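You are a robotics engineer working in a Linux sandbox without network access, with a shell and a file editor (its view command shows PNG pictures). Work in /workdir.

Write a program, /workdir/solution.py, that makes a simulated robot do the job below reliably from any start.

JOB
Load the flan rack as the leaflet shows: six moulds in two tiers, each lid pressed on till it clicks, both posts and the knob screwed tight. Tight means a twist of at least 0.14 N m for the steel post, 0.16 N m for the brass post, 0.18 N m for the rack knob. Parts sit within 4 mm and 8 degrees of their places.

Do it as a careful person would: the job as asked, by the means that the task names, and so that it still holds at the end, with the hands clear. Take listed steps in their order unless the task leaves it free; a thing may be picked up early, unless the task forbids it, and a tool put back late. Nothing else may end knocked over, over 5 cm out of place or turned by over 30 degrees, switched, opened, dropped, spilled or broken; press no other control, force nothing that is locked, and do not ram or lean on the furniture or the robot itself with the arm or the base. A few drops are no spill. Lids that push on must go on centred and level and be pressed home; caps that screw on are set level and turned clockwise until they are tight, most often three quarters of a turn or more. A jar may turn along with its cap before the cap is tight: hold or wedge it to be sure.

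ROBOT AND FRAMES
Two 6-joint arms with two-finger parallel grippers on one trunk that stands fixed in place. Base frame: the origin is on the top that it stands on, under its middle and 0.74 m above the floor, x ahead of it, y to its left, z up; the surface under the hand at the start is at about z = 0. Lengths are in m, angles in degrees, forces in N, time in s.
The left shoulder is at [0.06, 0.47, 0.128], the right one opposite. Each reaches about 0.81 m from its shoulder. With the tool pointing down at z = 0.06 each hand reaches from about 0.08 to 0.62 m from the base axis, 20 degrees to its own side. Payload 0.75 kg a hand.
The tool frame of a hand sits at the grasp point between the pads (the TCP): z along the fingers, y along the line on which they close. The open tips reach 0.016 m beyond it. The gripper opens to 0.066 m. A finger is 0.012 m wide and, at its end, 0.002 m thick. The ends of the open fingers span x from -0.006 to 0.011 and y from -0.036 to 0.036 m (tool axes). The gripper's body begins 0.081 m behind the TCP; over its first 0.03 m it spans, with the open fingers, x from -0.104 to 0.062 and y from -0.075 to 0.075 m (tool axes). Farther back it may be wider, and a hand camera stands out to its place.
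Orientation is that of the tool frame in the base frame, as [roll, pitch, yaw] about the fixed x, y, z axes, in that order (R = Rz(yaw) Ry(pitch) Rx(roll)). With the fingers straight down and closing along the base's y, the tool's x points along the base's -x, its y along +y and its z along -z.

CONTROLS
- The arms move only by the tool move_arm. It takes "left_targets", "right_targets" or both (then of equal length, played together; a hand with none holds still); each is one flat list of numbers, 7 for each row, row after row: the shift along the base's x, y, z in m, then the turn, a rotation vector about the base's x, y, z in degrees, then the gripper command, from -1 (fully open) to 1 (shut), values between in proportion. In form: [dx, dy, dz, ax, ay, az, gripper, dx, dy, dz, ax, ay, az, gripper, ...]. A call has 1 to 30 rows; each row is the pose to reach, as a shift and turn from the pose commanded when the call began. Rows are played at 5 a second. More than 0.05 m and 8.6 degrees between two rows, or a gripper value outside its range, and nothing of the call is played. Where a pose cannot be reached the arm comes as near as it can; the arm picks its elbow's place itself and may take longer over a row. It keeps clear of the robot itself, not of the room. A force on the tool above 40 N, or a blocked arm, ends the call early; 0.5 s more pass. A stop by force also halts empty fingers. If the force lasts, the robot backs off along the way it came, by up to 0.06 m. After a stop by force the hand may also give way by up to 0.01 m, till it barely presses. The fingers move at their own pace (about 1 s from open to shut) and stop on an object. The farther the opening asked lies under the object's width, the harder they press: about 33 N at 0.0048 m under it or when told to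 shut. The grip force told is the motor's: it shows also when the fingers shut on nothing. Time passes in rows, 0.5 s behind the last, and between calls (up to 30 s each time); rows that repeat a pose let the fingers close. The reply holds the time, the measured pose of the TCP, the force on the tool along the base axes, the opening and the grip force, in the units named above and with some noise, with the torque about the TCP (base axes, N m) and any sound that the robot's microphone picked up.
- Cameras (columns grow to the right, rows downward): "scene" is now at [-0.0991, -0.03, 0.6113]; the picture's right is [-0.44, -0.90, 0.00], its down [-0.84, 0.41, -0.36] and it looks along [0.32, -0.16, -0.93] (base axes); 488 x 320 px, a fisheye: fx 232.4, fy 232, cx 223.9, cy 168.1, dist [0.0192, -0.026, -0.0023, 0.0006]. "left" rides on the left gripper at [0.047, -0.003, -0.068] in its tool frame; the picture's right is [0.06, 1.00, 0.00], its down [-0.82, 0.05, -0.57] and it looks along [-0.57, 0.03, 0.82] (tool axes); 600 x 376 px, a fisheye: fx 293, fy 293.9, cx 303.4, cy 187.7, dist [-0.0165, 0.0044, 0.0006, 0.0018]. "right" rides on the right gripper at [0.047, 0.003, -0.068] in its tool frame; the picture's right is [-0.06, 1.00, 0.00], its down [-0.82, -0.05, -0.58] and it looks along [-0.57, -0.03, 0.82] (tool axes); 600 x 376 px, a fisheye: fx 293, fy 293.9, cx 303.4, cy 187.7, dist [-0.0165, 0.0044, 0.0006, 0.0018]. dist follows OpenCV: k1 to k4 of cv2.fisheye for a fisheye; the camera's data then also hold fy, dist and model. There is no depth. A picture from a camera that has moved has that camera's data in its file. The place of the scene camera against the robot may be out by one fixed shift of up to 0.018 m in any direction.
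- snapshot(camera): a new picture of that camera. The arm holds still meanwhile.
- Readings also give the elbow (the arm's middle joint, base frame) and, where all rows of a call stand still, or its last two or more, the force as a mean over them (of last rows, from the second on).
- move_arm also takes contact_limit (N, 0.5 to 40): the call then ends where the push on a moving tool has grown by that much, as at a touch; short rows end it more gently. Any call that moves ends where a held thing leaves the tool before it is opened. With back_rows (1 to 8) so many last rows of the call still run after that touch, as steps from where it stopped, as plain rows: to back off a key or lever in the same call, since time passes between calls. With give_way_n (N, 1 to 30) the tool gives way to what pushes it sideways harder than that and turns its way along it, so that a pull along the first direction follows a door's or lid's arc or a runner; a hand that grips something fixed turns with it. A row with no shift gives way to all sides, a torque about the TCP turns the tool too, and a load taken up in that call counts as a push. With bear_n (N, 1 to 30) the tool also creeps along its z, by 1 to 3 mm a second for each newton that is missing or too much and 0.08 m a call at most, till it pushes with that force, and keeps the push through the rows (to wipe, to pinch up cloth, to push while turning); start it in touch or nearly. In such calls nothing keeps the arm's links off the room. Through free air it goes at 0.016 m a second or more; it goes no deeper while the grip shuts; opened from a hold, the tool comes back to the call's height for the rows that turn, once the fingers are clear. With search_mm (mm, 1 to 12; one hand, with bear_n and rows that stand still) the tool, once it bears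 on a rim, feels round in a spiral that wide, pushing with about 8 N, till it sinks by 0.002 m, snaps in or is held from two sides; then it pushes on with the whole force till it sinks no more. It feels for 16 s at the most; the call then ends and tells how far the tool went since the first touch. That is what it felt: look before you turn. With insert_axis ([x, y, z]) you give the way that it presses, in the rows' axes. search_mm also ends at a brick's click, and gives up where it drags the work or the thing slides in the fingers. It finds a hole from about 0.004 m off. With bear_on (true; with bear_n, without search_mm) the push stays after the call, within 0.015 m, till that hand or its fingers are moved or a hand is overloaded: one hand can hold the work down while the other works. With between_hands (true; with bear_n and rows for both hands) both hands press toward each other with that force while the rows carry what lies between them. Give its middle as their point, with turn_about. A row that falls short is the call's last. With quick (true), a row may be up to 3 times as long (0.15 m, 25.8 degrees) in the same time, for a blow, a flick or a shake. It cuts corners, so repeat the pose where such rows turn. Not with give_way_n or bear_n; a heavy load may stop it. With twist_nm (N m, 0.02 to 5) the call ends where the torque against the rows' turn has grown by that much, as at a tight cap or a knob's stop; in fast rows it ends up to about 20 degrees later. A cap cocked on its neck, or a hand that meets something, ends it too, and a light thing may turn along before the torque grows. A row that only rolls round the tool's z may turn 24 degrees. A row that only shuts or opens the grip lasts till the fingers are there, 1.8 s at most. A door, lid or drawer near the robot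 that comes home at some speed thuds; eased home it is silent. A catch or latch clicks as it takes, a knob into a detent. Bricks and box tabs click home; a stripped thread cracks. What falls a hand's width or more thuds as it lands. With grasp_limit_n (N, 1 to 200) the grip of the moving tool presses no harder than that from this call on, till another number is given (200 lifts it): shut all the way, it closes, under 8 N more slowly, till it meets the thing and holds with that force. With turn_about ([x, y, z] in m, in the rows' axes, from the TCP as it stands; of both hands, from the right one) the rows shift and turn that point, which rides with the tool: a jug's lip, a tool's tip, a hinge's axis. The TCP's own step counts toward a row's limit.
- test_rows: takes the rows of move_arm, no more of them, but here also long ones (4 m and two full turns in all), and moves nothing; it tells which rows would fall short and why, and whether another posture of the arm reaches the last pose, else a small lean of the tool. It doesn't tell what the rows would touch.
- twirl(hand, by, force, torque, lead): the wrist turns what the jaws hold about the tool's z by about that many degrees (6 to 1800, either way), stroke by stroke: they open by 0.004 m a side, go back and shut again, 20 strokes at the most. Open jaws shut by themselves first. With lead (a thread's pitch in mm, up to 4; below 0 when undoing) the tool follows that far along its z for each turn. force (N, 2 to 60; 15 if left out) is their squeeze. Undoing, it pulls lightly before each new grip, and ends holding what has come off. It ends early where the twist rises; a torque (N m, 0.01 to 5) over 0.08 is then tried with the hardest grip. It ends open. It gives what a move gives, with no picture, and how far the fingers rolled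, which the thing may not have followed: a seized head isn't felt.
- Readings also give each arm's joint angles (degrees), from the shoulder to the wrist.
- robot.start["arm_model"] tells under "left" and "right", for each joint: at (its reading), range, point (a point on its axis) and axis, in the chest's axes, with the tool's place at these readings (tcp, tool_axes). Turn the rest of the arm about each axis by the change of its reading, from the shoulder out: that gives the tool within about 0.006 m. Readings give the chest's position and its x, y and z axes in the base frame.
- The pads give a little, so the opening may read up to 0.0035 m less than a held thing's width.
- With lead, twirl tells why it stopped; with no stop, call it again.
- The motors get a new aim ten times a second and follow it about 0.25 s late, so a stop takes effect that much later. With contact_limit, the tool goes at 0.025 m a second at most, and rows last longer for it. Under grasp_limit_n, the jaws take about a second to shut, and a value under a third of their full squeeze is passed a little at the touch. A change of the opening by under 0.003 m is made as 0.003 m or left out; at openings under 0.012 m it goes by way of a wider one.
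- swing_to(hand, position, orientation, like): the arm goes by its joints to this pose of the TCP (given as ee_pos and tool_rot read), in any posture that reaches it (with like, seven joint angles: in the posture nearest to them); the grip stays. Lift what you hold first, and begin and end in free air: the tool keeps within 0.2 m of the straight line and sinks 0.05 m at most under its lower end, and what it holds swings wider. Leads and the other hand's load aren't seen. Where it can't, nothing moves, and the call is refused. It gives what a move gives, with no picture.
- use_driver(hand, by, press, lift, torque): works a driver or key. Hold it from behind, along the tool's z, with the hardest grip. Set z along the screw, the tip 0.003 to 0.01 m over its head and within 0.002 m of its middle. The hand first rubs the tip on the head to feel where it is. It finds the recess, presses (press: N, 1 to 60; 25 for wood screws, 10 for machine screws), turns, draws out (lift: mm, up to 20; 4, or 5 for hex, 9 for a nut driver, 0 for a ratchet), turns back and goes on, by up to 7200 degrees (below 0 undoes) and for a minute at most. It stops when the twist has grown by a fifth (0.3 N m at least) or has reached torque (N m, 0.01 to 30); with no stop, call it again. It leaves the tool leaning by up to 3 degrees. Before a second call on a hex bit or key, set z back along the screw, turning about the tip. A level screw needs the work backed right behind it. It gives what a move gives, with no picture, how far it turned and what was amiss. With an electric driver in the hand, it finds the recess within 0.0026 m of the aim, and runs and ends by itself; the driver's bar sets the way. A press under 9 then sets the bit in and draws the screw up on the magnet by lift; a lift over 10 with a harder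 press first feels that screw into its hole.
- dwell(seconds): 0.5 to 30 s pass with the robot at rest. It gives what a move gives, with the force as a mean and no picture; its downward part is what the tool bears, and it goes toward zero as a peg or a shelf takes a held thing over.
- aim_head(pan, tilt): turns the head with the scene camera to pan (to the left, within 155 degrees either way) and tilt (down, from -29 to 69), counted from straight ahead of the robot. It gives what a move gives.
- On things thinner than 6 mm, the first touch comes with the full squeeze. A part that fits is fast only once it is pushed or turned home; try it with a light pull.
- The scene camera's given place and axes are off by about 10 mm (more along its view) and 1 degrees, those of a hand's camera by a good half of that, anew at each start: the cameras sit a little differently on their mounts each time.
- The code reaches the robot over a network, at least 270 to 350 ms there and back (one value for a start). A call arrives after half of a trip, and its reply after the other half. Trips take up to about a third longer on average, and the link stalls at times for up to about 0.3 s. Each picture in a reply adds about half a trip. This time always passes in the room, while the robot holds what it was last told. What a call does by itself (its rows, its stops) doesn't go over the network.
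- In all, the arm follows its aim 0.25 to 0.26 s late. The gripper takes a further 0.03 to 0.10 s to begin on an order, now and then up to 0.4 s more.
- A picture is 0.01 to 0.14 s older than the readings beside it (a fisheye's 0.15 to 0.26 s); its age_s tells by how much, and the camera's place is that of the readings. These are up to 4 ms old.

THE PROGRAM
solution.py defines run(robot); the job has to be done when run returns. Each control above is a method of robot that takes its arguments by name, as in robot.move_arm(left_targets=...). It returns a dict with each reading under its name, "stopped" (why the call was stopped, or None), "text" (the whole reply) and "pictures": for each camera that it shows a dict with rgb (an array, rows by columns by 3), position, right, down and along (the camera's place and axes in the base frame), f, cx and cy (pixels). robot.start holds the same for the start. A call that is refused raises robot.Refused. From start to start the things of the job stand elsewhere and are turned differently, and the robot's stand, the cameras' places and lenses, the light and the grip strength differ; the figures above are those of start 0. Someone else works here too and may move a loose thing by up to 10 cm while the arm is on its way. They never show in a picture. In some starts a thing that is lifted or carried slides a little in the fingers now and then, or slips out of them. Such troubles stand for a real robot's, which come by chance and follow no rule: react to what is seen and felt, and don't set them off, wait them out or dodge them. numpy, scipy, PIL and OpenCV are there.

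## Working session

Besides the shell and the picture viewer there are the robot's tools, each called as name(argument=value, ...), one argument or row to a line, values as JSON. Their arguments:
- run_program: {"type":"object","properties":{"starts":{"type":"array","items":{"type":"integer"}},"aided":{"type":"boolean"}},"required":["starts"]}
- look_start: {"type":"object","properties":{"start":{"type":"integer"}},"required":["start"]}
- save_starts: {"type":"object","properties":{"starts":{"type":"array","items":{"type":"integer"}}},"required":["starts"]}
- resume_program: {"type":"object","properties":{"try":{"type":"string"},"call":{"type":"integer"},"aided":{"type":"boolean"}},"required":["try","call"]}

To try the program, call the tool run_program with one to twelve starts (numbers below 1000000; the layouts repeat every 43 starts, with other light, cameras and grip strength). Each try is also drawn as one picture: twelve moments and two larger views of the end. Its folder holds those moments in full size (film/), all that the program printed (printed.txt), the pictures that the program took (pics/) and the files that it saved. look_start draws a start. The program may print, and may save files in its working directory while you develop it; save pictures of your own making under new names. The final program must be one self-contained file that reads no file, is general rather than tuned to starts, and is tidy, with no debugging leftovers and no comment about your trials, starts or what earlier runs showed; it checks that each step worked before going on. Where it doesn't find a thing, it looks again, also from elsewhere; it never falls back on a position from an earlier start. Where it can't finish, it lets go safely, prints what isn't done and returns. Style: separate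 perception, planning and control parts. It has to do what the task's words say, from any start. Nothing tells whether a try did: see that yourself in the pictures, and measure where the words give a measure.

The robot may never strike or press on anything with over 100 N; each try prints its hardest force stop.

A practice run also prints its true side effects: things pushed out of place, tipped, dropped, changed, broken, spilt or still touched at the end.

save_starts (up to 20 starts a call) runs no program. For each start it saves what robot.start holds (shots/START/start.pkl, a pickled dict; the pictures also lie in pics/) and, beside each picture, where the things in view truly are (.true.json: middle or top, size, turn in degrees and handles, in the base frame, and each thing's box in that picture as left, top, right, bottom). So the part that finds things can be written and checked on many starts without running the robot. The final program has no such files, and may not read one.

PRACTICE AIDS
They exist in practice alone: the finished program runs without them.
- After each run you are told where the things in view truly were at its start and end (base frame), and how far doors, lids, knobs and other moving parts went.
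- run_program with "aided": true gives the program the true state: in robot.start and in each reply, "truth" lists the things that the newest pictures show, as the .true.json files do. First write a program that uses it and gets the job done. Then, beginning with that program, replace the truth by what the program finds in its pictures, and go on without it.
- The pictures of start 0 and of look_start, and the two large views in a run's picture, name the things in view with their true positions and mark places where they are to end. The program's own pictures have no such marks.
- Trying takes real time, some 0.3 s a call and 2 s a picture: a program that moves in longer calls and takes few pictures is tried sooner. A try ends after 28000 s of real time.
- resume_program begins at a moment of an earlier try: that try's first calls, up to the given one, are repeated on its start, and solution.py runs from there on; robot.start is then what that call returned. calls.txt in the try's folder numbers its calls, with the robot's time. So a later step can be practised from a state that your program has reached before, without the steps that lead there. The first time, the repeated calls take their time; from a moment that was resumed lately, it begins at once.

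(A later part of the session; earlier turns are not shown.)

View /workdir/my/mont.png

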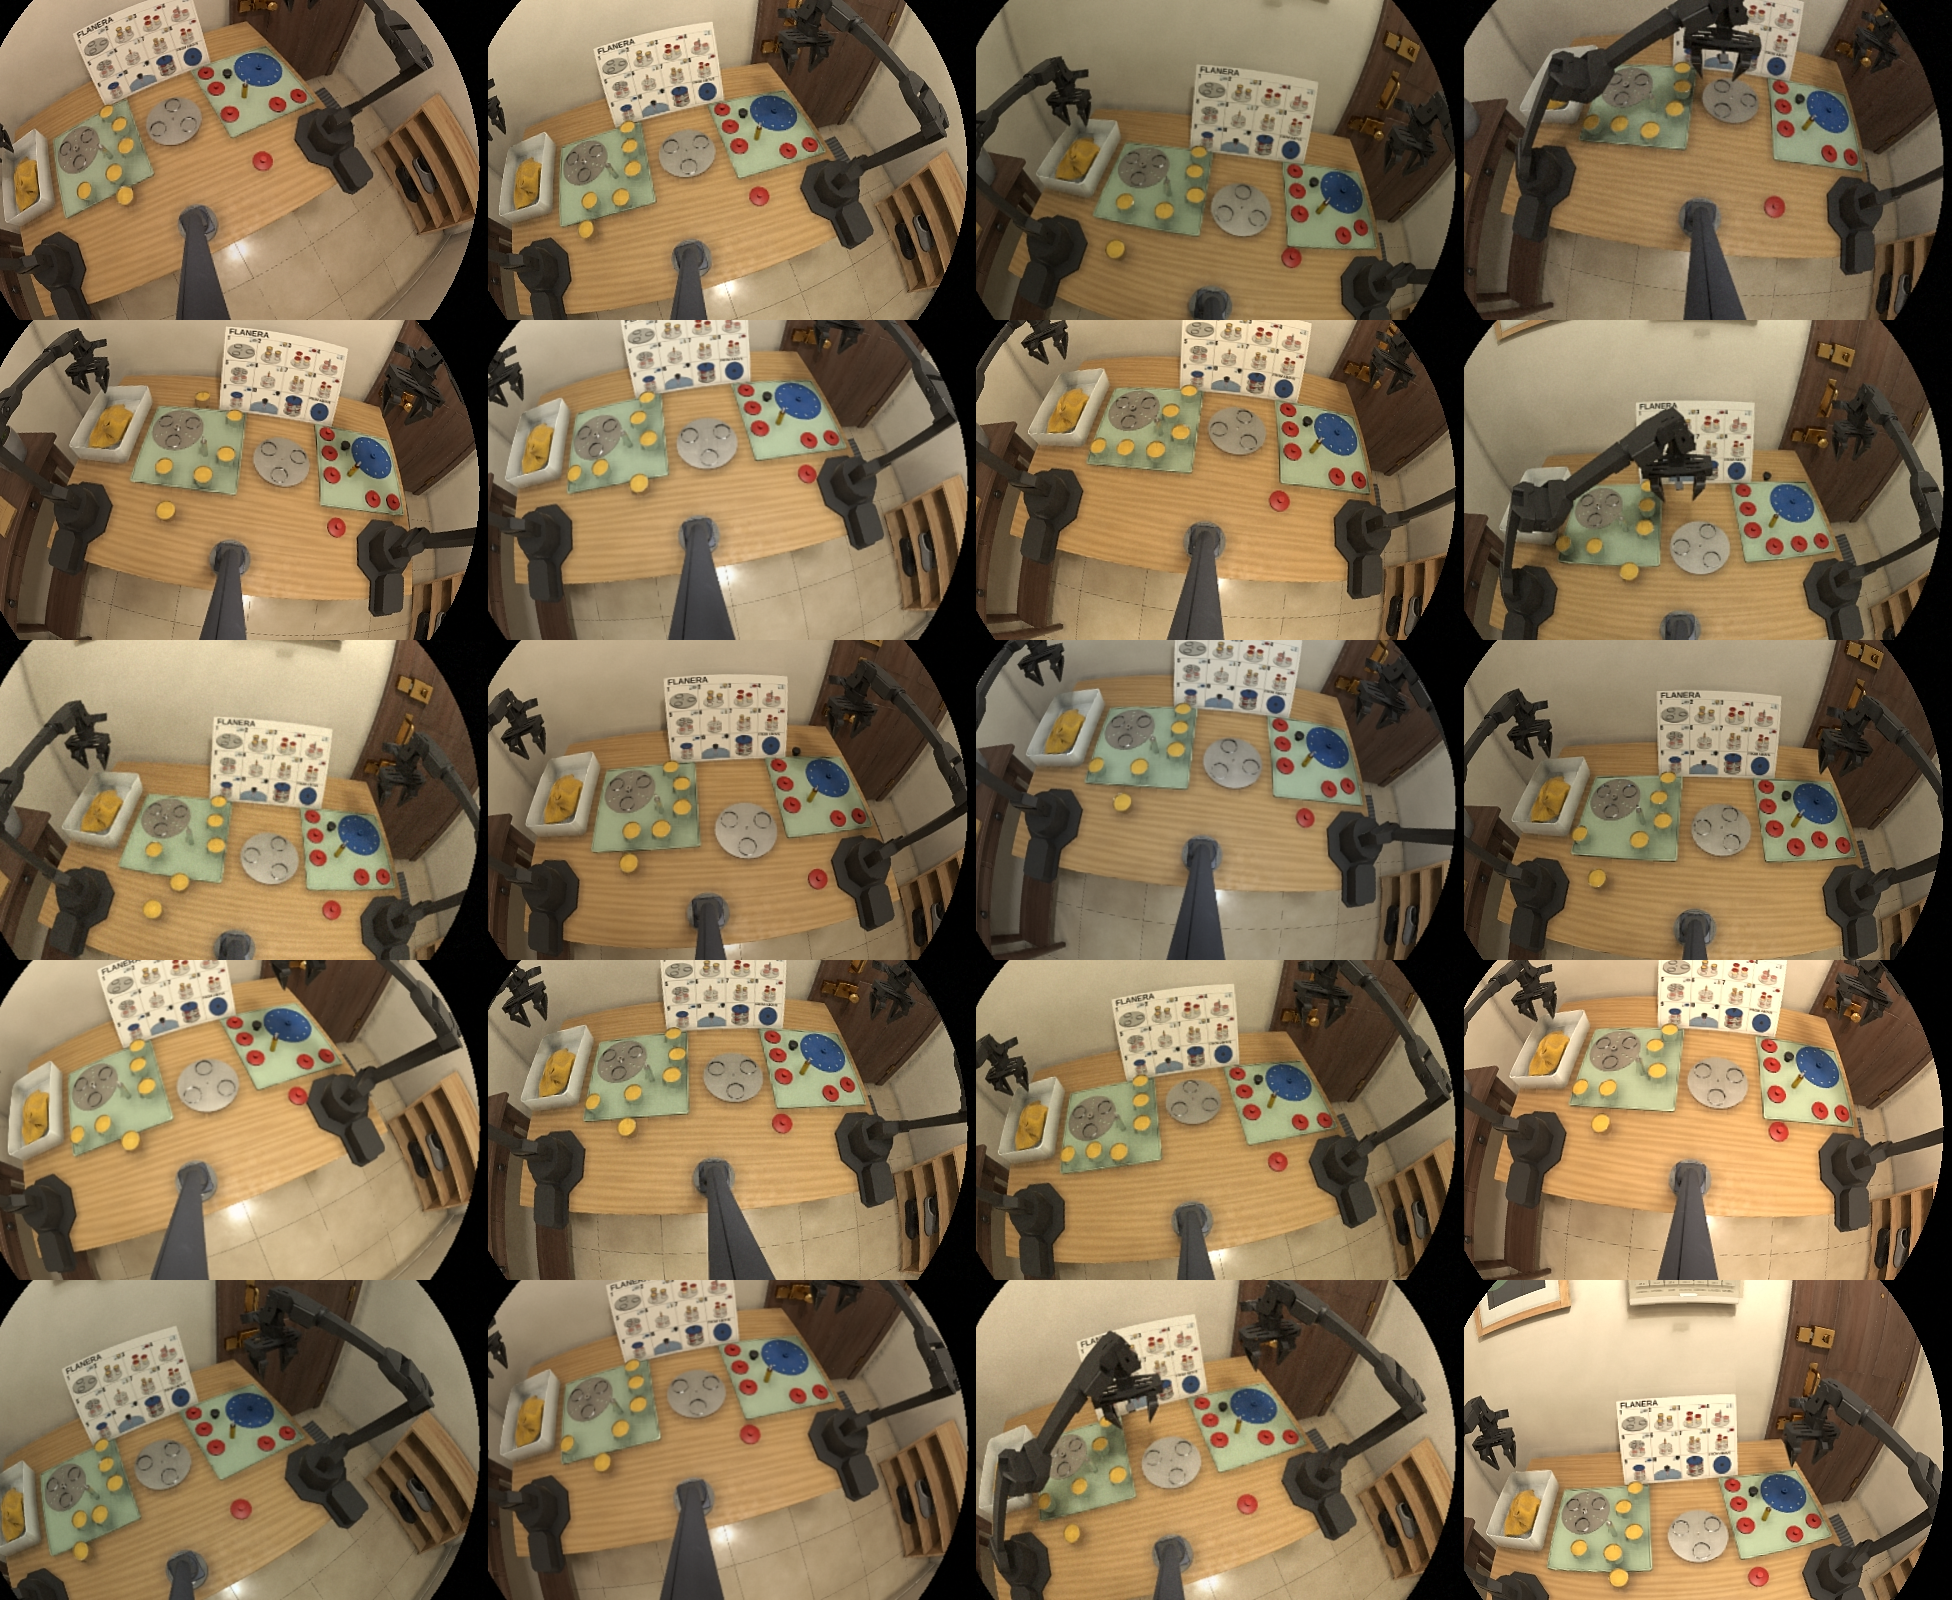

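```bash
cd /workdir && cat > solution.py <<'EOF'
import numpy as np, json, pickle
from scipy.spatial.transform import Rotation as Rot

def R_of(rpy): return Rot.from_euler('xyz', rpy, degrees=True).as_matrix()
DOWN = np.diag([-1.,1.,-1.])
def ori(yaw=0, pitch=0):
    return Rot.from_euler('z',yaw,degrees=True).as_matrix() @ Rot.from_euler('y',-pitch,degrees=True).as_matrix() @ DOWN

def run(robot):
    st = robot.start
    cmd = {h:[np.array(st[h+'_ee_pos']), R_of(st[h+'_tool_rot'])] for h in ('left','right')}
    log=[]
    def go(h,p,R,g=-1):
        p=np.array(p,float)
        p0,R0=cmd[h]
        rv=Rot.from_matrix(R@R0.T).as_rotvec(degrees=True)
        n=int(np.ceil(max(np.linalg.norm(p-p0)/0.04,np.linalg.norm(rv)/8,1)))
        rows=[]
        for i in range(1,n+1): rows+=list((p-p0)*i/n)+list(rv*i/n)+[g]
        rows+=rows[-7:]
        r=robot.move_arm(**{h+'_targets':[float(x) for x in rows]})
        cmd[h]=[p,R]
        print('GO',h,p,Rot.from_matrix(R).as_euler('xyz',degrees=True).round(1))
        print(r['text']); print(list(r.keys()), list(r['pictures'].keys()))
        return r
    def snap(c):
        r=robot.snapshot(camera=c)
        print('SNAP',r['text'])
        if 'truth' in r: print(json.dumps(r['truth']))
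        log.append(r)
        return r
    print(json.dumps(st.get('truth')))
    print([a for a in dir(robot) if not a.startswith('_')])
    r=robot.aim_head(pan=0,tilt=55); print(r['text'], list(r['pictures'].keys()))
    go('left',[0.35,0.3,0.28],ori(0,0)); snap('left')
    go('left',[0.35,0.05,0.28],ori(0,30)); snap('left')
    for (y,z) in ((0.03,0.24),(-0.1,0.24),(-0.1,0.14),(0.03,0.14)):
        go('left',[0.47,y,z],ori(0,40)); snap('left')
    go('left',[0.33,-0.07,0.15],ori(0,0)); snap('left')
    go('left',[0.33,-0.07,0.07],ori(0,0)); snap('left')
    go('left',[0.33,-0.07,0.2],ori(0,0))
    go('left',[0.40,0.28,0.2],ori(0,0)); snap('left')
    go('left',[0.40,0.28,0.08],ori(0,0)); snap('left')
    go('left',[0.40,0.28,0.2],ori(0,0))
    go('left',[0.31,0.17,0.16],ori(0,0)); snap('left')
    go('left',[0.26,0.17,0.14],ori(0,20)); snap('left')
    go('left',[0.233,0.25,0.14],ori(0,0))
    go('left',[0.233,0.25,0.09],ori(0,0)); snap('left')
    go('left',[0.3,0.4,0.25],ori(0,0))
    go('right',[0.4,-0.42,0.2],ori(0,0)); snap('right')
    go('right',[0.4,-0.42,0.08],ori(0,0)); snap('right')
    go('right',[0.4,-0.42,0.2],ori(0,0))
    go('right',[0.31,-0.31,0.17],ori(0,0)); snap('right')
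    go('right',[0.26,-0.31,0.14],ori(0,20)); snap('right')
    go('right',[0.43,-0.30,0.17],ori(0,0))
    go('right',[0.43,-0.30,0.08],ori(0,0)); snap('right')
    go('right',[0.43,-0.30,0.17],ori(0,0))
    go('right',[0.233,-0.39,0.17],ori(0,0))
    go('right',[0.233,-0.39,0.06],ori(0,0)); snap('right')
    go('right',[0.233,-0.39,0.2],ori(0,0))
    snap('scene')
    pickle.dump(log,open('log.pkl','wb'))
EOF
```

```text
(no output)
```

run_program(
  starts=[1],
  aided=true,
)

```text
start 1: the program ran to its end; ended at 64 s after 49 calls; force stops 0; side effects: none; picture: runs/003_start1/film.png
truly, at the start (base frame, m): flan rack base middle [0.325, -0.072, 0.013], turned -98.0 degrees; flan mould middle [0.15, 0.274, 0.021], turned -119.0 degrees; flan mould middle [0.233, 0.25, 0.027], turned -90.0 degrees; flan mould middle [0.215, 0.149, 0.027], turned 97.0 degrees; flan mould middle [0.298, 0.1, 0.027], turned -90.0 degrees; flan mould middle [0.384, 0.1, 0.027], turned -90.0 degrees; flan mould middle [0.468, 0.1, 0.027], turned -90.0 degrees; rack shelf middle [0.406, 0.282, 0.013], turned -90.0 degrees; rack cover middle [0.406, -0.422, 0.013], turned -90.0 degrees; mould lid middle [0.233, -0.48, 0.017], turned -90.0 degrees; mould lid middle [0.233, -0.39, 0.017], turned -90.0 degrees; mould lid middle [0.118, -0.235, 0.011], turned 148.0 degrees; mould lid middle [0.298, -0.24, 0.017], turned -90.0 degrees; mould lid middle [0.384, -0.24, 0.017], turned -90.0 degrees; mould lid middle [0.468, -0.24, 0.017], turned -90.0 degrees; steel post middle [0.312, 0.168, 0.052], turned -90.0 degrees
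truly, at the end (base frame, m): flan rack base middle [0.325, -0.072, 0.013], turned -98.0 degrees; flan mould middle [0.15, 0.274, 0.021], turned -119.0 degrees; flan mould middle [0.233, 0.25, 0.027], turned -90.0 degrees; flan mould middle [0.215, 0.149, 0.027], turned 97.0 degrees; flan mould middle [0.298, 0.1, 0.027], turned -90.0 degrees; flan mould middle [0.384, 0.1, 0.027], turned -90.0 degrees; flan mould middle [0.468, 0.1, 0.027], turned -90.0 degrees; rack shelf middle [0.406, 0.282, 0.013], turned -90.0 degrees; rack cover middle [0.406, -0.422, 0.013], turned -90.0 degrees; mould lid middle [0.233, -0.48, 0.017], turned -90.0 degrees; mould lid middle [0.233, -0.39, 0.017], turned -90.0 degrees; mould lid middle [0.118, -0.235, 0.011], turned 148.0 degrees; mould lid middle [0.298, -0.24, 0.017], turned -90.0 degrees; mould lid middle [0.384, -0.24, 0.017], turned -90.0 degrees; mould lid middle [0.468, -0.24, 0.017], turned -90.0 degrees; steel post middle [0.312, 0.168, 0.052], turned -90.0 degrees
_force', 'right_wrist_torque', 'right_finger_gap', 'right_grip_force', 'right_joint angles', 'right_elbow', "right joints allow a turn about the tool's z of", 'chest position', 'chest axes', 'head pan, tilt', 'truth', 'pictures'] []
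SNAP taken
[{"name": "flan rack base", "centre": [0.325, -0.072, 0.013], "size": [0.18, 0.18, 0.026], "yaw": -98.0, "tilt": 0, "foot_top_z": [0.0, 0.026]}, {"name": "flan mould", "centre": [0.15, 0.274, 0.021], "size": [0.054, 0.054, 0.042], "yaw": -119.0, "tilt": 0, "foot_top_z": [0.0, 0.042]}, {"name": "flan mould", "centre": [0.233, 0.25, 0.027], "size": [0.054, 0.054, 0.042], "yaw": -90.0, "tilt": 0, "foot_top_z": [0.006, 0.048]}, {"name": "flan mould", "centre": [0.215, 0.149, 0.027], "size": [0.054, 0.054, 0.042], "yaw": 97.0, "tilt": 0, "foot_top_z": [0.006, 0.048]}, {"name": "flan mould", "centre": [0.298, 0.1, 0.027], "size": [0.054, 0.054, 0.042], "yaw": -90.0, "tilt": 0, "foot_top_z": [0.006, 0.048]}, {"name": "flan mould", "centre": [0.384, 0.1, 0.027], "size": [0.054, 0.054, 0.042], "yaw": -90.0, "tilt": 0, "foot_top_z": [0.006, 0.048]}, {"name": "flan mould", "centre": [0.468, 0.1, 0.027], "size": [0.054, 0.054, 0.042], "yaw": -90.0, "tilt": 0, "foot_top_z": [0.006, 0.048]}, {"name": "rack shelf", "centre": [0.406, 0.282, 0.013], "size": [0.18, 0.18, 0.014], "yaw": -90.0, "tilt": 0, "foot_top_z": [0.006, 0.02]}, {"name": "rack cover", "centre": [0.406, -0.422, 0.013], "size": [0.18, 0.18, 0.014], "yaw": -90.0, "tilt": 0, "foot_top_z": [0.006, 0.02]}, {"name": "mould lid", "centre": [0.233, -0.48, 0.017], "size": [0.06, 0.06, 0.021], "yaw": -90.0, "tilt": 0, "foot_top_z": [0.006, 0.027]}, {"name": "mould lid", "centre": [0.233, -0.39, 0.017], "size": [0.06, 0.06, 0.021], "yaw": -90.0, "tilt": 0, "foot_top_z": [0.006, 0.027]}, {"name": "mould lid", "centre": [0.118, -0.235, 0.011], "size": [0.06, 0.06, 0.021], "yaw": 148.0, "tilt": 0, "foot_top_z": [0.0, 0.021]}, {"name": "mould lid", "centre": [0.298, -0.24, 0.017], "size": [0.06, 0.06, 0.021], "yaw": -90.0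, "tilt": 0, "foot_top_z": [0.006, 0.027]}, {"name": "mould lid", "centre": [0.384, -0.24, 0.017], "size": [0.06, 0.06, 0.021], "yaw": -90.0, "tilt": 0, "foot_top_z": [0.006, 0.027]}, {"name": "mould lid", "centre": [0.468, -0.24, 0.017], "size": [0.06, 0.06, 0.021], "yaw": -90.0, "tilt": 0, "foot_top_z": [0.006, 0.027]}, {"name": "steel post", "centre": [0.312, 0.168, 0.052], "size": [0.019, 0.019, 0.092], "yaw": -90.0, "tilt": 0, "foot_top_z": [0.006, 0.098]}]
```

```bash
cd /workdir && ls runs/003_start1 runs/003_start1/pics && grep -v '^\[{' runs/003_start1/printed.txt | cut -c1-400 | head -80; cat runs/003_start1/calls.txt | head -20
```

```text
runs/003_start1:
calls.txt
film
film.png
log.pkl
pics
printed.txt
solution.py

runs/003_start1/pics:
000_left.json
000_left.png
000_right.json
000_right.png
000_scene.json
000_scene.png
003_left.json
003_left.png
006_left.json
006_left.png
008_left.json
008_left.png
010_left.json
010_left.png
013_left.json
013_left.png
015_left.json
015_left.png
017_left.json
017_left.png
020_left.json
020_left.png
024_left.json
024_left.png
026_left.json
026_left.png
030_left.json
030_left.png
032_left.json
032_left.png
036_left.json
036_left.png
039_right.json
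039_right.png
042_right.json
042_right.png
045_right.json
045_right.png
048_right.json
048_right.png
051_right.json
051_right.png
056_right.json
056_right.png
059_scene.json
059_scene.png
['Refused', 'start']
t: 1.4
left_ee_pos: [0.3966, 0.469, 0.2862]
left_tool_rot: [179.8, -1.0, 179.9]
left_contact_force: [-0.2, 0.4, 0.2]
left_wrist_torque: [-0.06, 0.01, -0.05]
left_finger_gap: 0.0659
left_grip_force: 0.1
left_joint angles: [0.3, -2.7, 0.0, 82.0, -0.2, 101.7, 0.2]
left_elbow: [0.1049, 0.4699, 0.4301]
right_ee_pos: [0.3058, -0.3848, 0.2926]
right_tool_rot: [-179.7, -0.9, -179.8]
right_contact_force: [-0.2, 0.0, -0.8]
right_wrist_torque: [-0.01, -0.13, -0.04]
right_finger_gap: 0.0659
right_grip_force: 0.1
right_joint angles: [19.1, -16.9, 0.0, 95.4, 0.0, 102.5, 18.9]
right_elbow: [0.0311, -0.4802, 0.4318]
chest position: [-0.0001, -0.0002, 0.1279]
chest axes: [[1.0, 0.0, 0.0], [0.0, 1.0, 0.0], [0.0, 0.0, 1.0]]
head pan, tilt: [-0.1, 55.0] []
GO left [0.35 0.3  0.28] [180.   0. 180.]
t: 3.5
left_ee_pos: [0.3485, 0.3027, 0.2799]
left_tool_rot: [179.4, -0.2, 179.8]
left_contact_force: [-6.0, 5.0, -6.0]
left_wrist_torque: [-0.03, 0.02, -0.14]
left_finger_gap: 0.0659
left_grip_force: 0.0
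left_joint angles: [30.4, -3.9, 0.0, 84.7, -0.4, 99.7, 30.1]
left_elbow: [0.094, 0.4498, 0.4308]
right_ee_pos: [0.3058, -0.3848, 0.2926]
right_tool_rot: [-179.7, -0.9, -179.8]
right_contact_force: [-0.6, 0.7, 0.9]
right_wrist_torque: [-0.03, -0.11, -0.02]
right_finger_gap: 0.0659
right_grip_force: 0.0
right_joint angles: [19.1, -16.9, 0.0, 95.4, 0.0, 102.5, 18.9]
right_elbow: [0.0311, -0.4802, 0.4318]
left joints allow a turn about the tool's z of: [200.0, -140.0]
chest position: [-0.0001, -0.0002, 0.1279]
chest axes: [[1.0, 0.0, 0.0], [0.0, 1.0, 0.0], [0.0, 0.0, 1.0]]
head pan, tilt: [0.0, 55.0]
['stopped', 'text', 't', 'left_ee_pos', 'left_tool_rot', 'left_contact_force', 'left_wrist_torque', 'left_finger_gap', 'left_grip_force', 'left_joint angles', 'left_elbow', 'right_ee_pos', 'right_tool_rot', 'right_contact_force', 'right_wrist_torque', 'right_finger_gap', 'right_grip_force', 'right_joint angles', 'right_elbow', "left joints allow a turn about the tool's z of", 'chest position', 'ch
SNAP taken
GO left [0.35 0.05 0.28] [180.  30. 180.]
t: 6.5
left_ee_pos: [0.3483, 0.0517, 0.2767]
left_tool_rot: [178.6, 30.0, 179.0]
left_contact_force: [-4.7, 11.9, -6.2]
left_wrist_torque: [-0.06, 0.05, -0.12]
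left_finger_gap: 0.0659
left_grip_force: 0.0
left_joint angles: [65.9, 22.3, 0.0, 54.9, -27.6, 90.4, 62.0]
left_elbow: [0.1291, 0.316, 0.3828]
right_ee_pos: [0.3057, -0.3848, 0.2926]
right_tool_rot: [-179.7, -0.9, -179.8]
right_contact_force: [-0.9, -0.2, 0.1]
right_wrist_torque: [-0.02, -0.12, -0.03]
right_finger_gap: 0.0659
right_grip_force: 0.0
right_joint angles: [19.1, -16.9, 0.0, 95.4, 0.0, 102.5, 18.9]
right_elbow: [0.0311, -0.4802, 0.4318]
left joints allow a turn about the tool's z of: [230.0, -110.0]
chest position: [-0.0001, -0.0002, 0.1279]
chest axes: [[1.0, 0.0, 0.0], [0.0, 1.0, 0.0], [0.0, 0.0, 1.0]]
head pan, tilt: [0.0, 55.0]
['stopped', 'text', 't', 'left_ee_pos', 'left_tool_rot', 'left_contact_force', 'left_wrist_torque', 'left_finger_gap', 'left_grip_force', 'left_joint angles', 'left_elbow', 'right_ee_pos', 'right_tool_rot', 'right_contact_force', 'right_wrist_torque', 'right_finger_gap', 'right_grip_force', 'right_joint angles', 'right_elbow', "left joints allow a turn about the tool's z of", 'chest position', 'ch
SNAP taken
GO left [0.47 0.03 0.24] [180.  40. 180.]
t: 8.9
left_ee_pos: [0.467, 0.0305, 0.2335]
left_tool_rot: [178.3, 39.7, 178.9]
left_contact_force: [-8.9, 13.7, -5.6]
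left_wrist_torque: [-0.03, 0.17, 0.16]
left_finger_gap: 0.0659
left_grip_force: 0.1
left_joint angles: [57.8, 37.4, 0.0, 41.8, -33.9, 80.0, 57.0]
left_elbow: [0.1819, 0.2759, 0.33]
right_ee_pos: [0.3057, -0.3848, 0.2926]
1 1.4 s aim_head
2 3.5 s move_arm
3 3.8 s snapshot
4 6.5 s move_arm
5 6.9 s snapshot
6 8.9 s move_arm
7 9.3 s snapshot
8 10.8 s move_arm
9 11.2 s snapshot
10 13.1 s move_arm
11 13.4 s snapshot
12 15.5 s move_arm
13 15.9 s snapshot
14 18.1 s move_arm
15 18.4 s snapshot
16 20.1 s move_arm
17 20.4 s snapshot
18 22.4 s move_arm
19 25.2 s move_arm
20 25.6 s snapshot
```

```bash
cd /workdir && cat > my/mont.py <<'EOF'
import sys, cv2, numpy as np
def mont(files, out, cols=2, scale=1.5):
    ims=[cv2.imread(f) for f in files]
    ims=[cv2.resize(i,None,fx=scale,fy=scale,interpolation=cv2.INTER_CUBIC) for i in ims]
    for i,f in zip(ims,files): cv2.putText(i,f.split('/')[-1],(5,18),0,0.6,(0,255,255),2)
    h=max(i.shape[0] for i in ims); w=max(i.shape[1] for i in ims)
    ims=[cv2.copyMakeBorder(i,0,h-i.shape[0],0,w-i.shape[1],0) for i in ims]
    while len(ims)%cols: ims.append(np.zeros_like(ims[0]))
    cv2.imwrite(out,np.vstack([np.hstack(ims[i:i+cols]) for i in range(0,len(ims),cols)]))
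if __name__=='__main__':
    mont(sys.argv[4:],sys.argv[1],int(sys.argv[2]),float(sys.argv[3]))
EOF
P=runs/003_start1/pics; python3 my/mont.py my/a.png 2 1.6 $P/008_left.png $P/010_left.png $P/015_left.png $P/013_left.png
```

```text
(no output)
```

View /workdir/my/a.png

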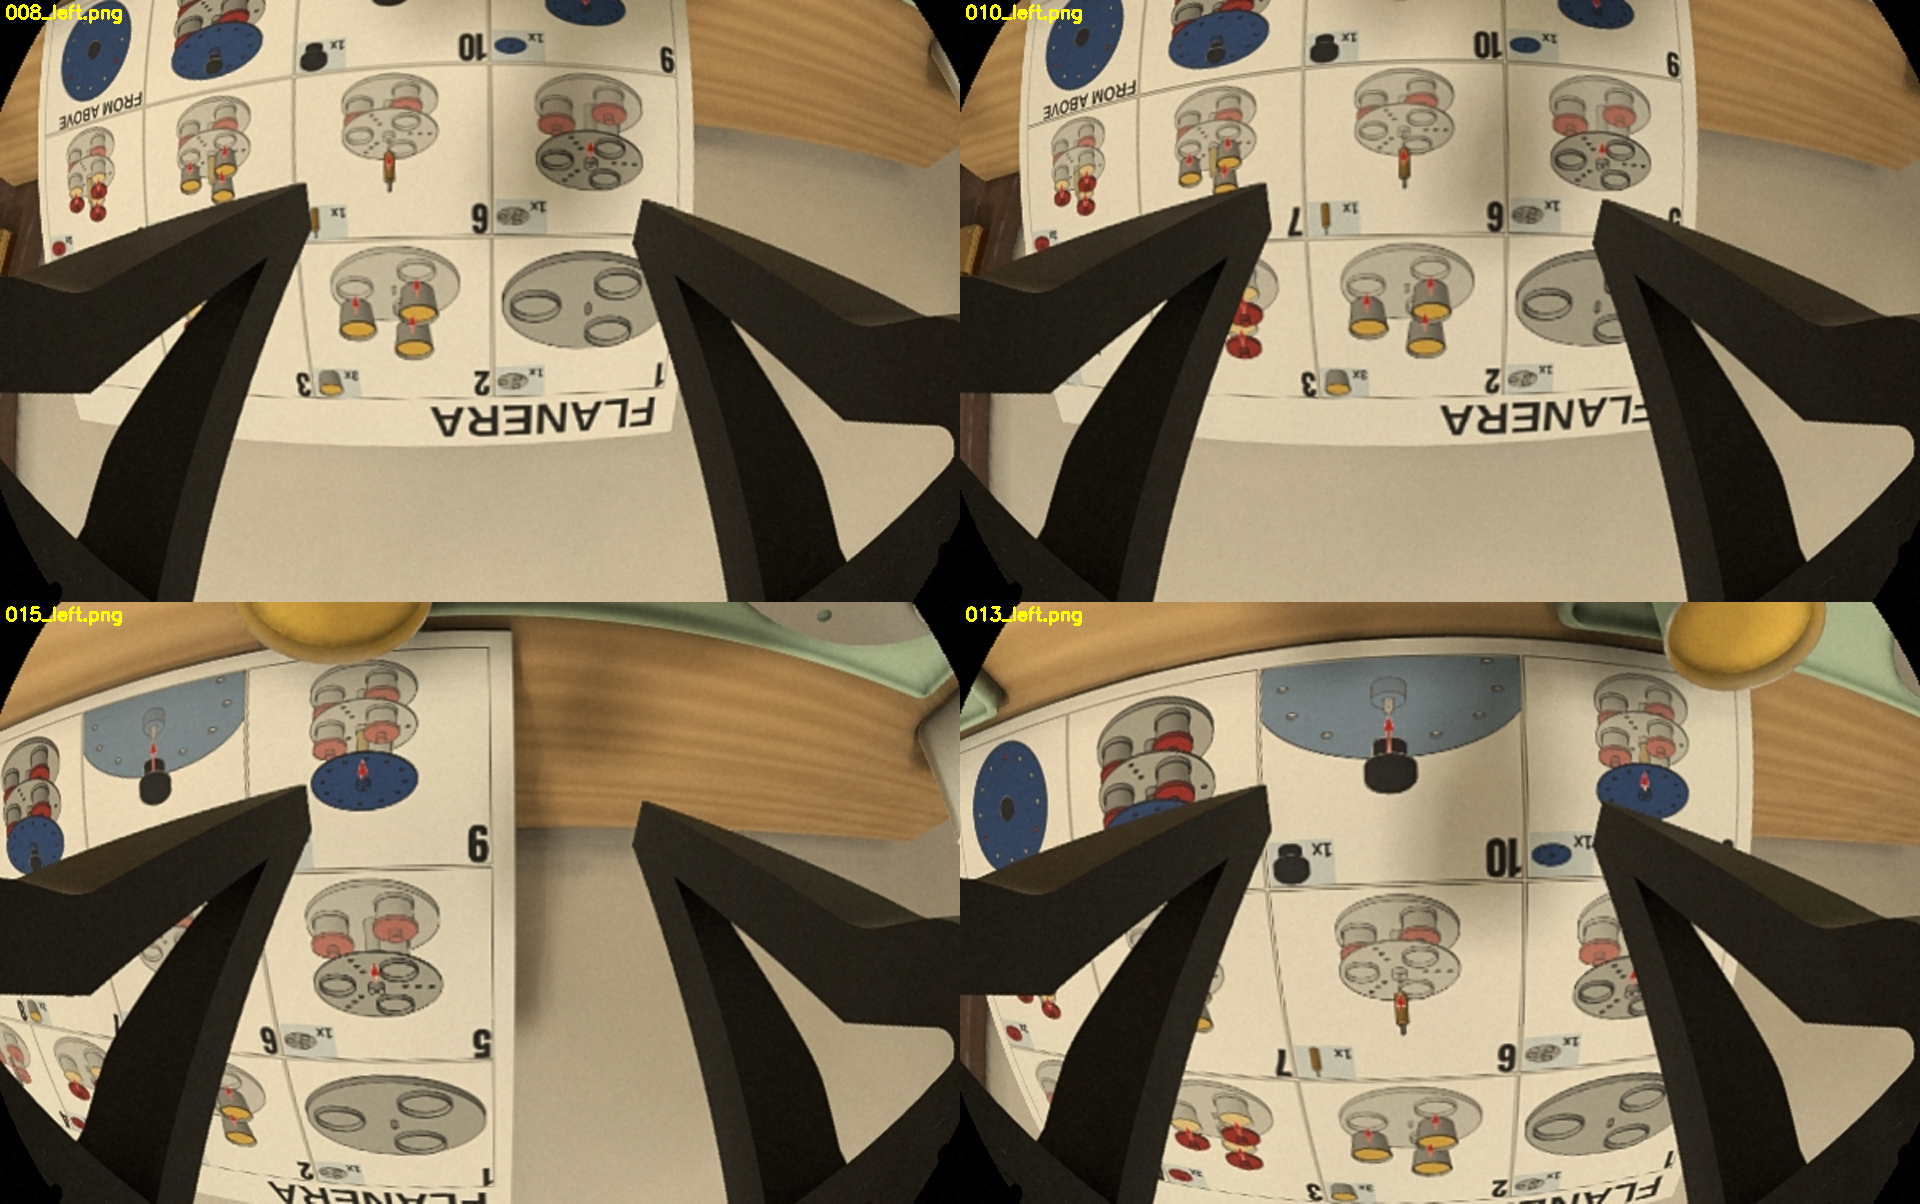

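```bash
cd /workdir && grep -E '^(GO|left_ee_pos|left_tool_rot|left_joint|stopped|.*short)' runs/003_start1/printed.txt | cut -c1-200 | head -44; python3 -c "
import cv2,numpy as np
P='runs/003_start1/pics/'
a=cv2.imread(P+'008_left.png')[::-1,::-1][90:376,140:600]
b=cv2.imread(P+'013_left.png')[::-1,::-1][90:376,90:600]
cv2.imwrite('my/a.png',np.vstack([cv2.resize(a,(1600,995),interpolation=cv2.INTER_CUBIC),cv2.resize(b,(1600,897),interpolation=cv2.INTER_CUBIC)]))
"
```

```text
left_ee_pos: [0.3966, 0.469, 0.2862]
left_tool_rot: [179.8, -1.0, 179.9]
left_joint angles: [0.3, -2.7, 0.0, 82.0, -0.2, 101.7, 0.2]
GO left [0.35 0.3  0.28] [180.   0. 180.]
left_ee_pos: [0.3485, 0.3027, 0.2799]
left_tool_rot: [179.4, -0.2, 179.8]
left_joint angles: [30.4, -3.9, 0.0, 84.7, -0.4, 99.7, 30.1]
GO left [0.35 0.05 0.28] [180.  30. 180.]
left_ee_pos: [0.3483, 0.0517, 0.2767]
left_tool_rot: [178.6, 30.0, 179.0]
left_joint angles: [65.9, 22.3, 0.0, 54.9, -27.6, 90.4, 62.0]
GO left [0.47 0.03 0.24] [180.  40. 180.]
left_ee_pos: [0.467, 0.0305, 0.2335]
left_tool_rot: [178.3, 39.7, 178.9]
left_joint angles: [57.8, 37.4, 0.0, 41.8, -33.9, 80.0, 57.0]
GO left [ 0.47 -0.1   0.24] [180.  40. 180.]
left_ee_pos: [0.4689, 0.0027, 0.2332]
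left_tool_rot: [178.5, 39.9, 179.0]
left_joint angles: [59.2, 52.4, 0.0, 13.5, -34.0, 91.5, 50.8]
left hand out of reach, approached as far as the arm can: row 1 (row 1: the arm is stretched; short by 0.005 m and 0.0 degrees)
GO left [ 0.47 -0.1   0.14] [180.  40. 180.]
left_ee_pos: [0.4678, 0.0036, 0.119]
left_tool_rot: [177.2, 39.3, 178.2]
left_joint angles: [59.2, 43.9, 0.0, 51.7, -37.0, 68.0, 67.6]
GO left [0.47 0.03 0.14] [180.  40. 180.]
left_ee_pos: [0.4659, 0.1315, 0.127]
left_tool_rot: [177.9, 39.4, 178.6]
left_joint angles: [50.8, 20.6, 0.0, 90.1, -40.7, 50.7, 71.5]
GO left [ 0.33 -0.07  0.15] [180.   0. 180.]
left_ee_pos: [0.3282, 0.0352, 0.146]
left_tool_rot: [178.8, 0.4, 179.7]
left_joint angles: [58.7, 33.2, 0.0, 57.0, -0.9, 90.7, 58.4]
GO left [ 0.33 -0.07  0.07] [180.   0. 180.]
left_ee_pos: [0.3282, 0.0342, 0.0692]
left_tool_rot: [179.3, 0.5, 179.6]
left_joint angles: [58.7, 35.1, 0.0, 68.4, -0.8, 76.8, 58.4]
GO left [ 0.33 -0.07  0.2 ] [180.   0. 180.]
left_ee_pos: [0.3282, 0.0347, 0.1961]
left_tool_rot: [178.9, 0.3, -179.9]
left_joint angles: [58.7, 34.4, 0.0, 45.2, -0.8, 101.1, 58.6]
GO left [0.4  0.28 0.2 ] [180.   0. 180.]
left_ee_pos: [0.399, 0.3807, 0.1967]
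left_tool_rot: [179.5, -0.4, -179.9]
left_joint angles: [15.0, -1.0, 0.0, 97.3, -0.4, 84.3, 15.1]
```

View /workdir/my/a.png

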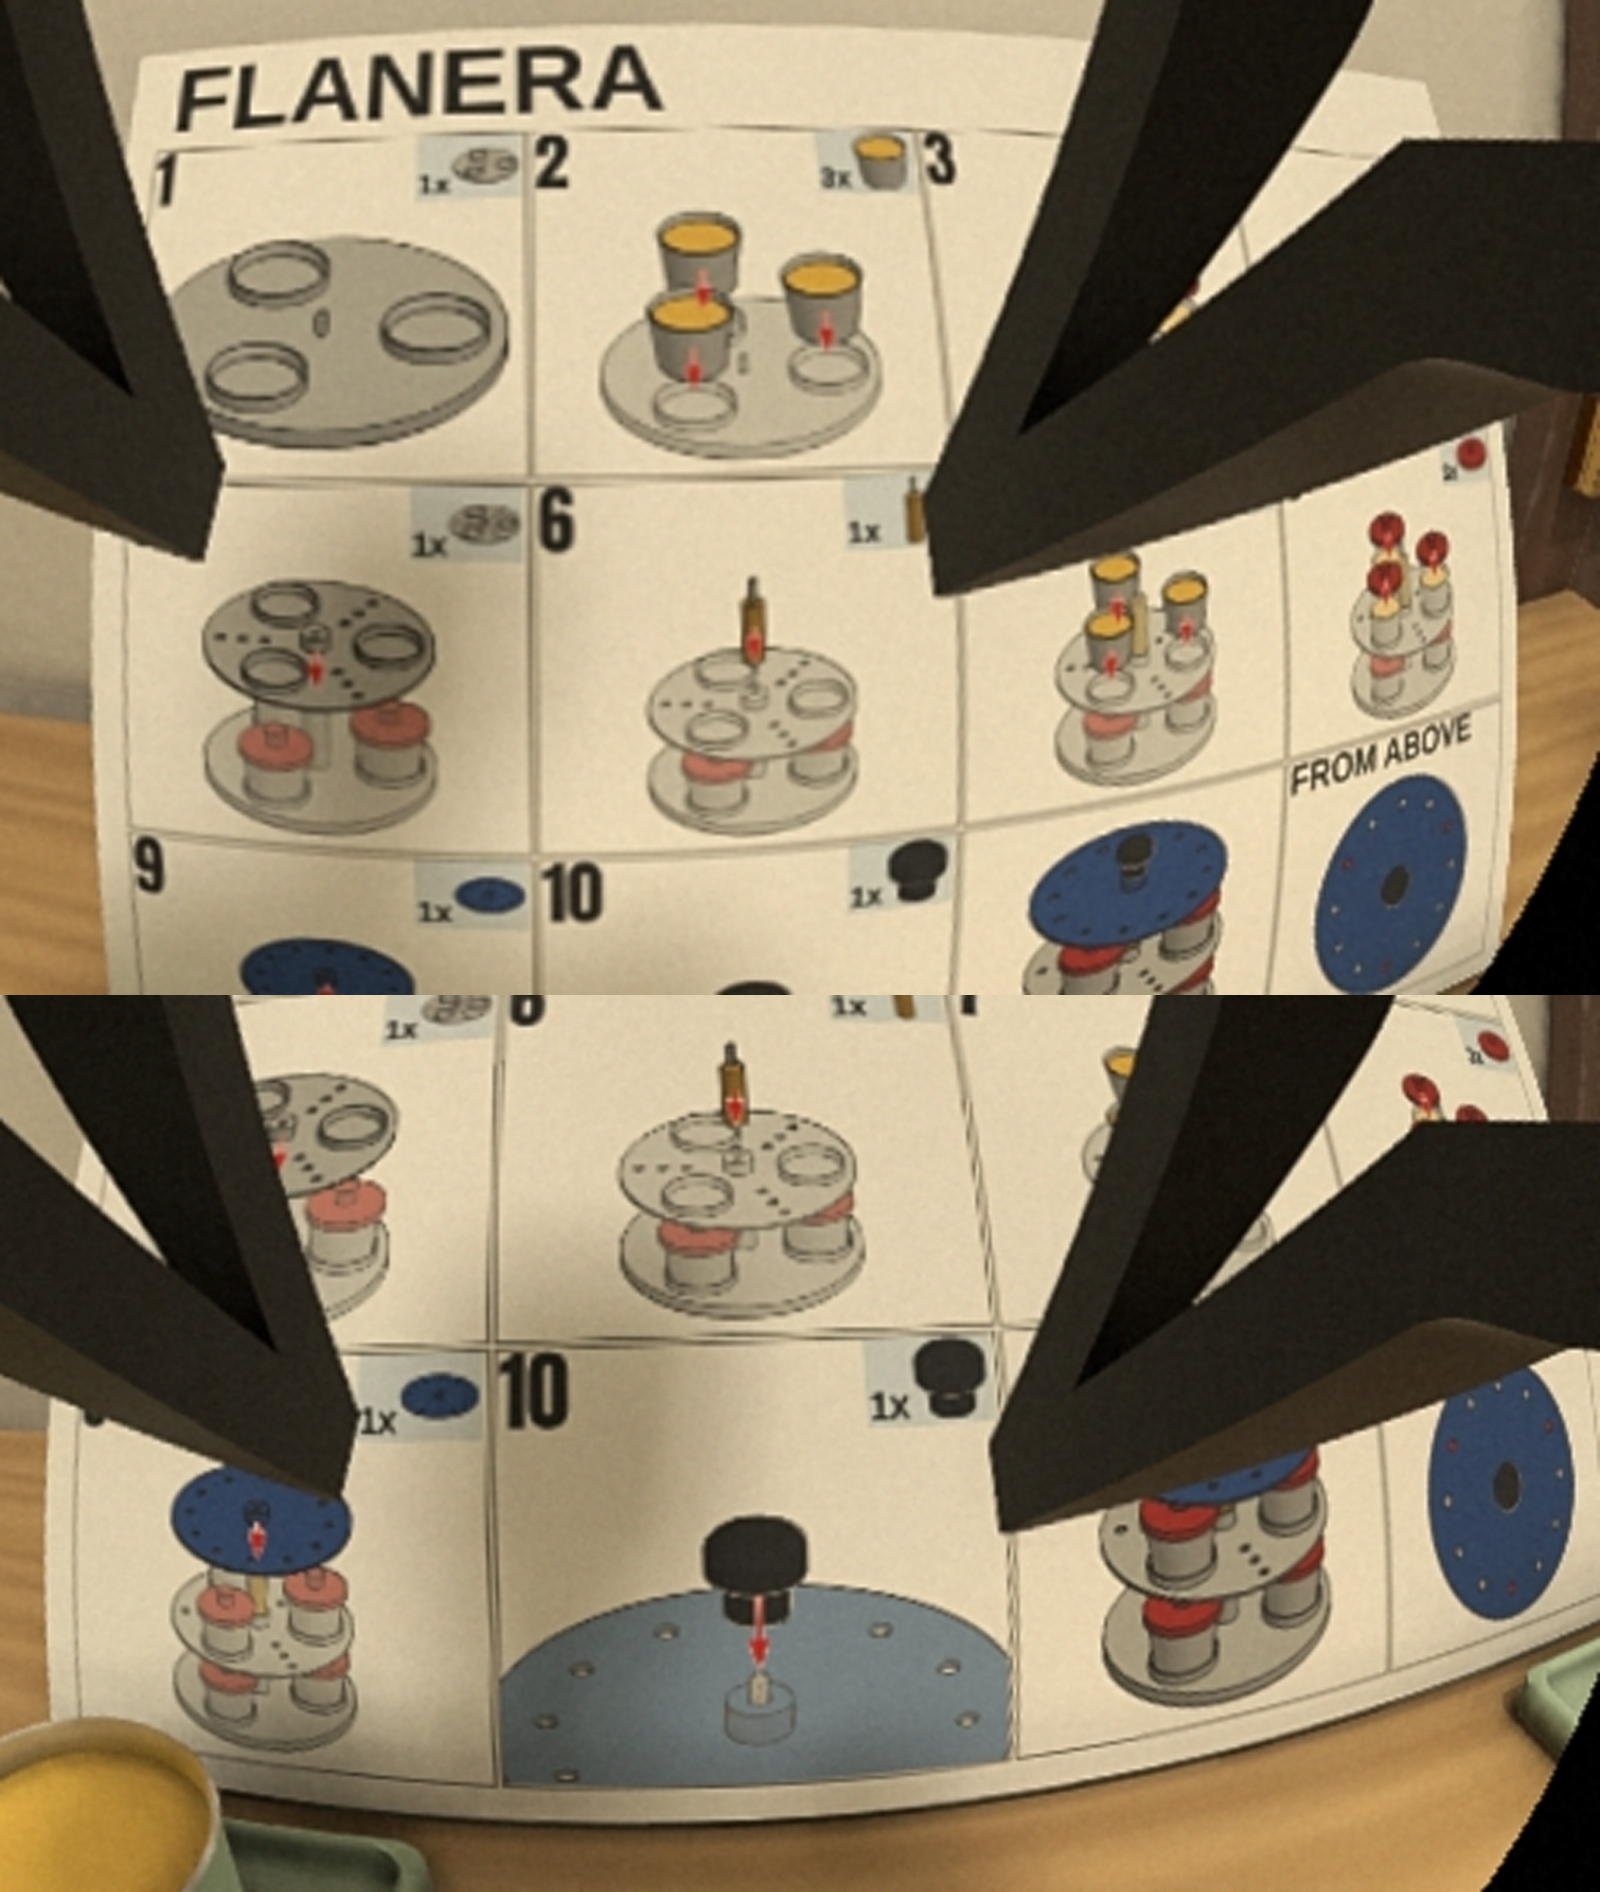

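```bash
cd /workdir && P=runs/003_start1/pics; python3 my/mont.py my/a.png 2 1.6 $P/017_left.png $P/020_left.png $P/026_left.png $P/030_left.png $P/032_left.png $P/036_left.png;  python3 my/mont.py my/b.png 2 1.6 $P/039_right.png $P/042_right.png $P/045_right.png $P/048_right.png $P/051_right.png $P/056_right.png
```

```text
(no output)
```

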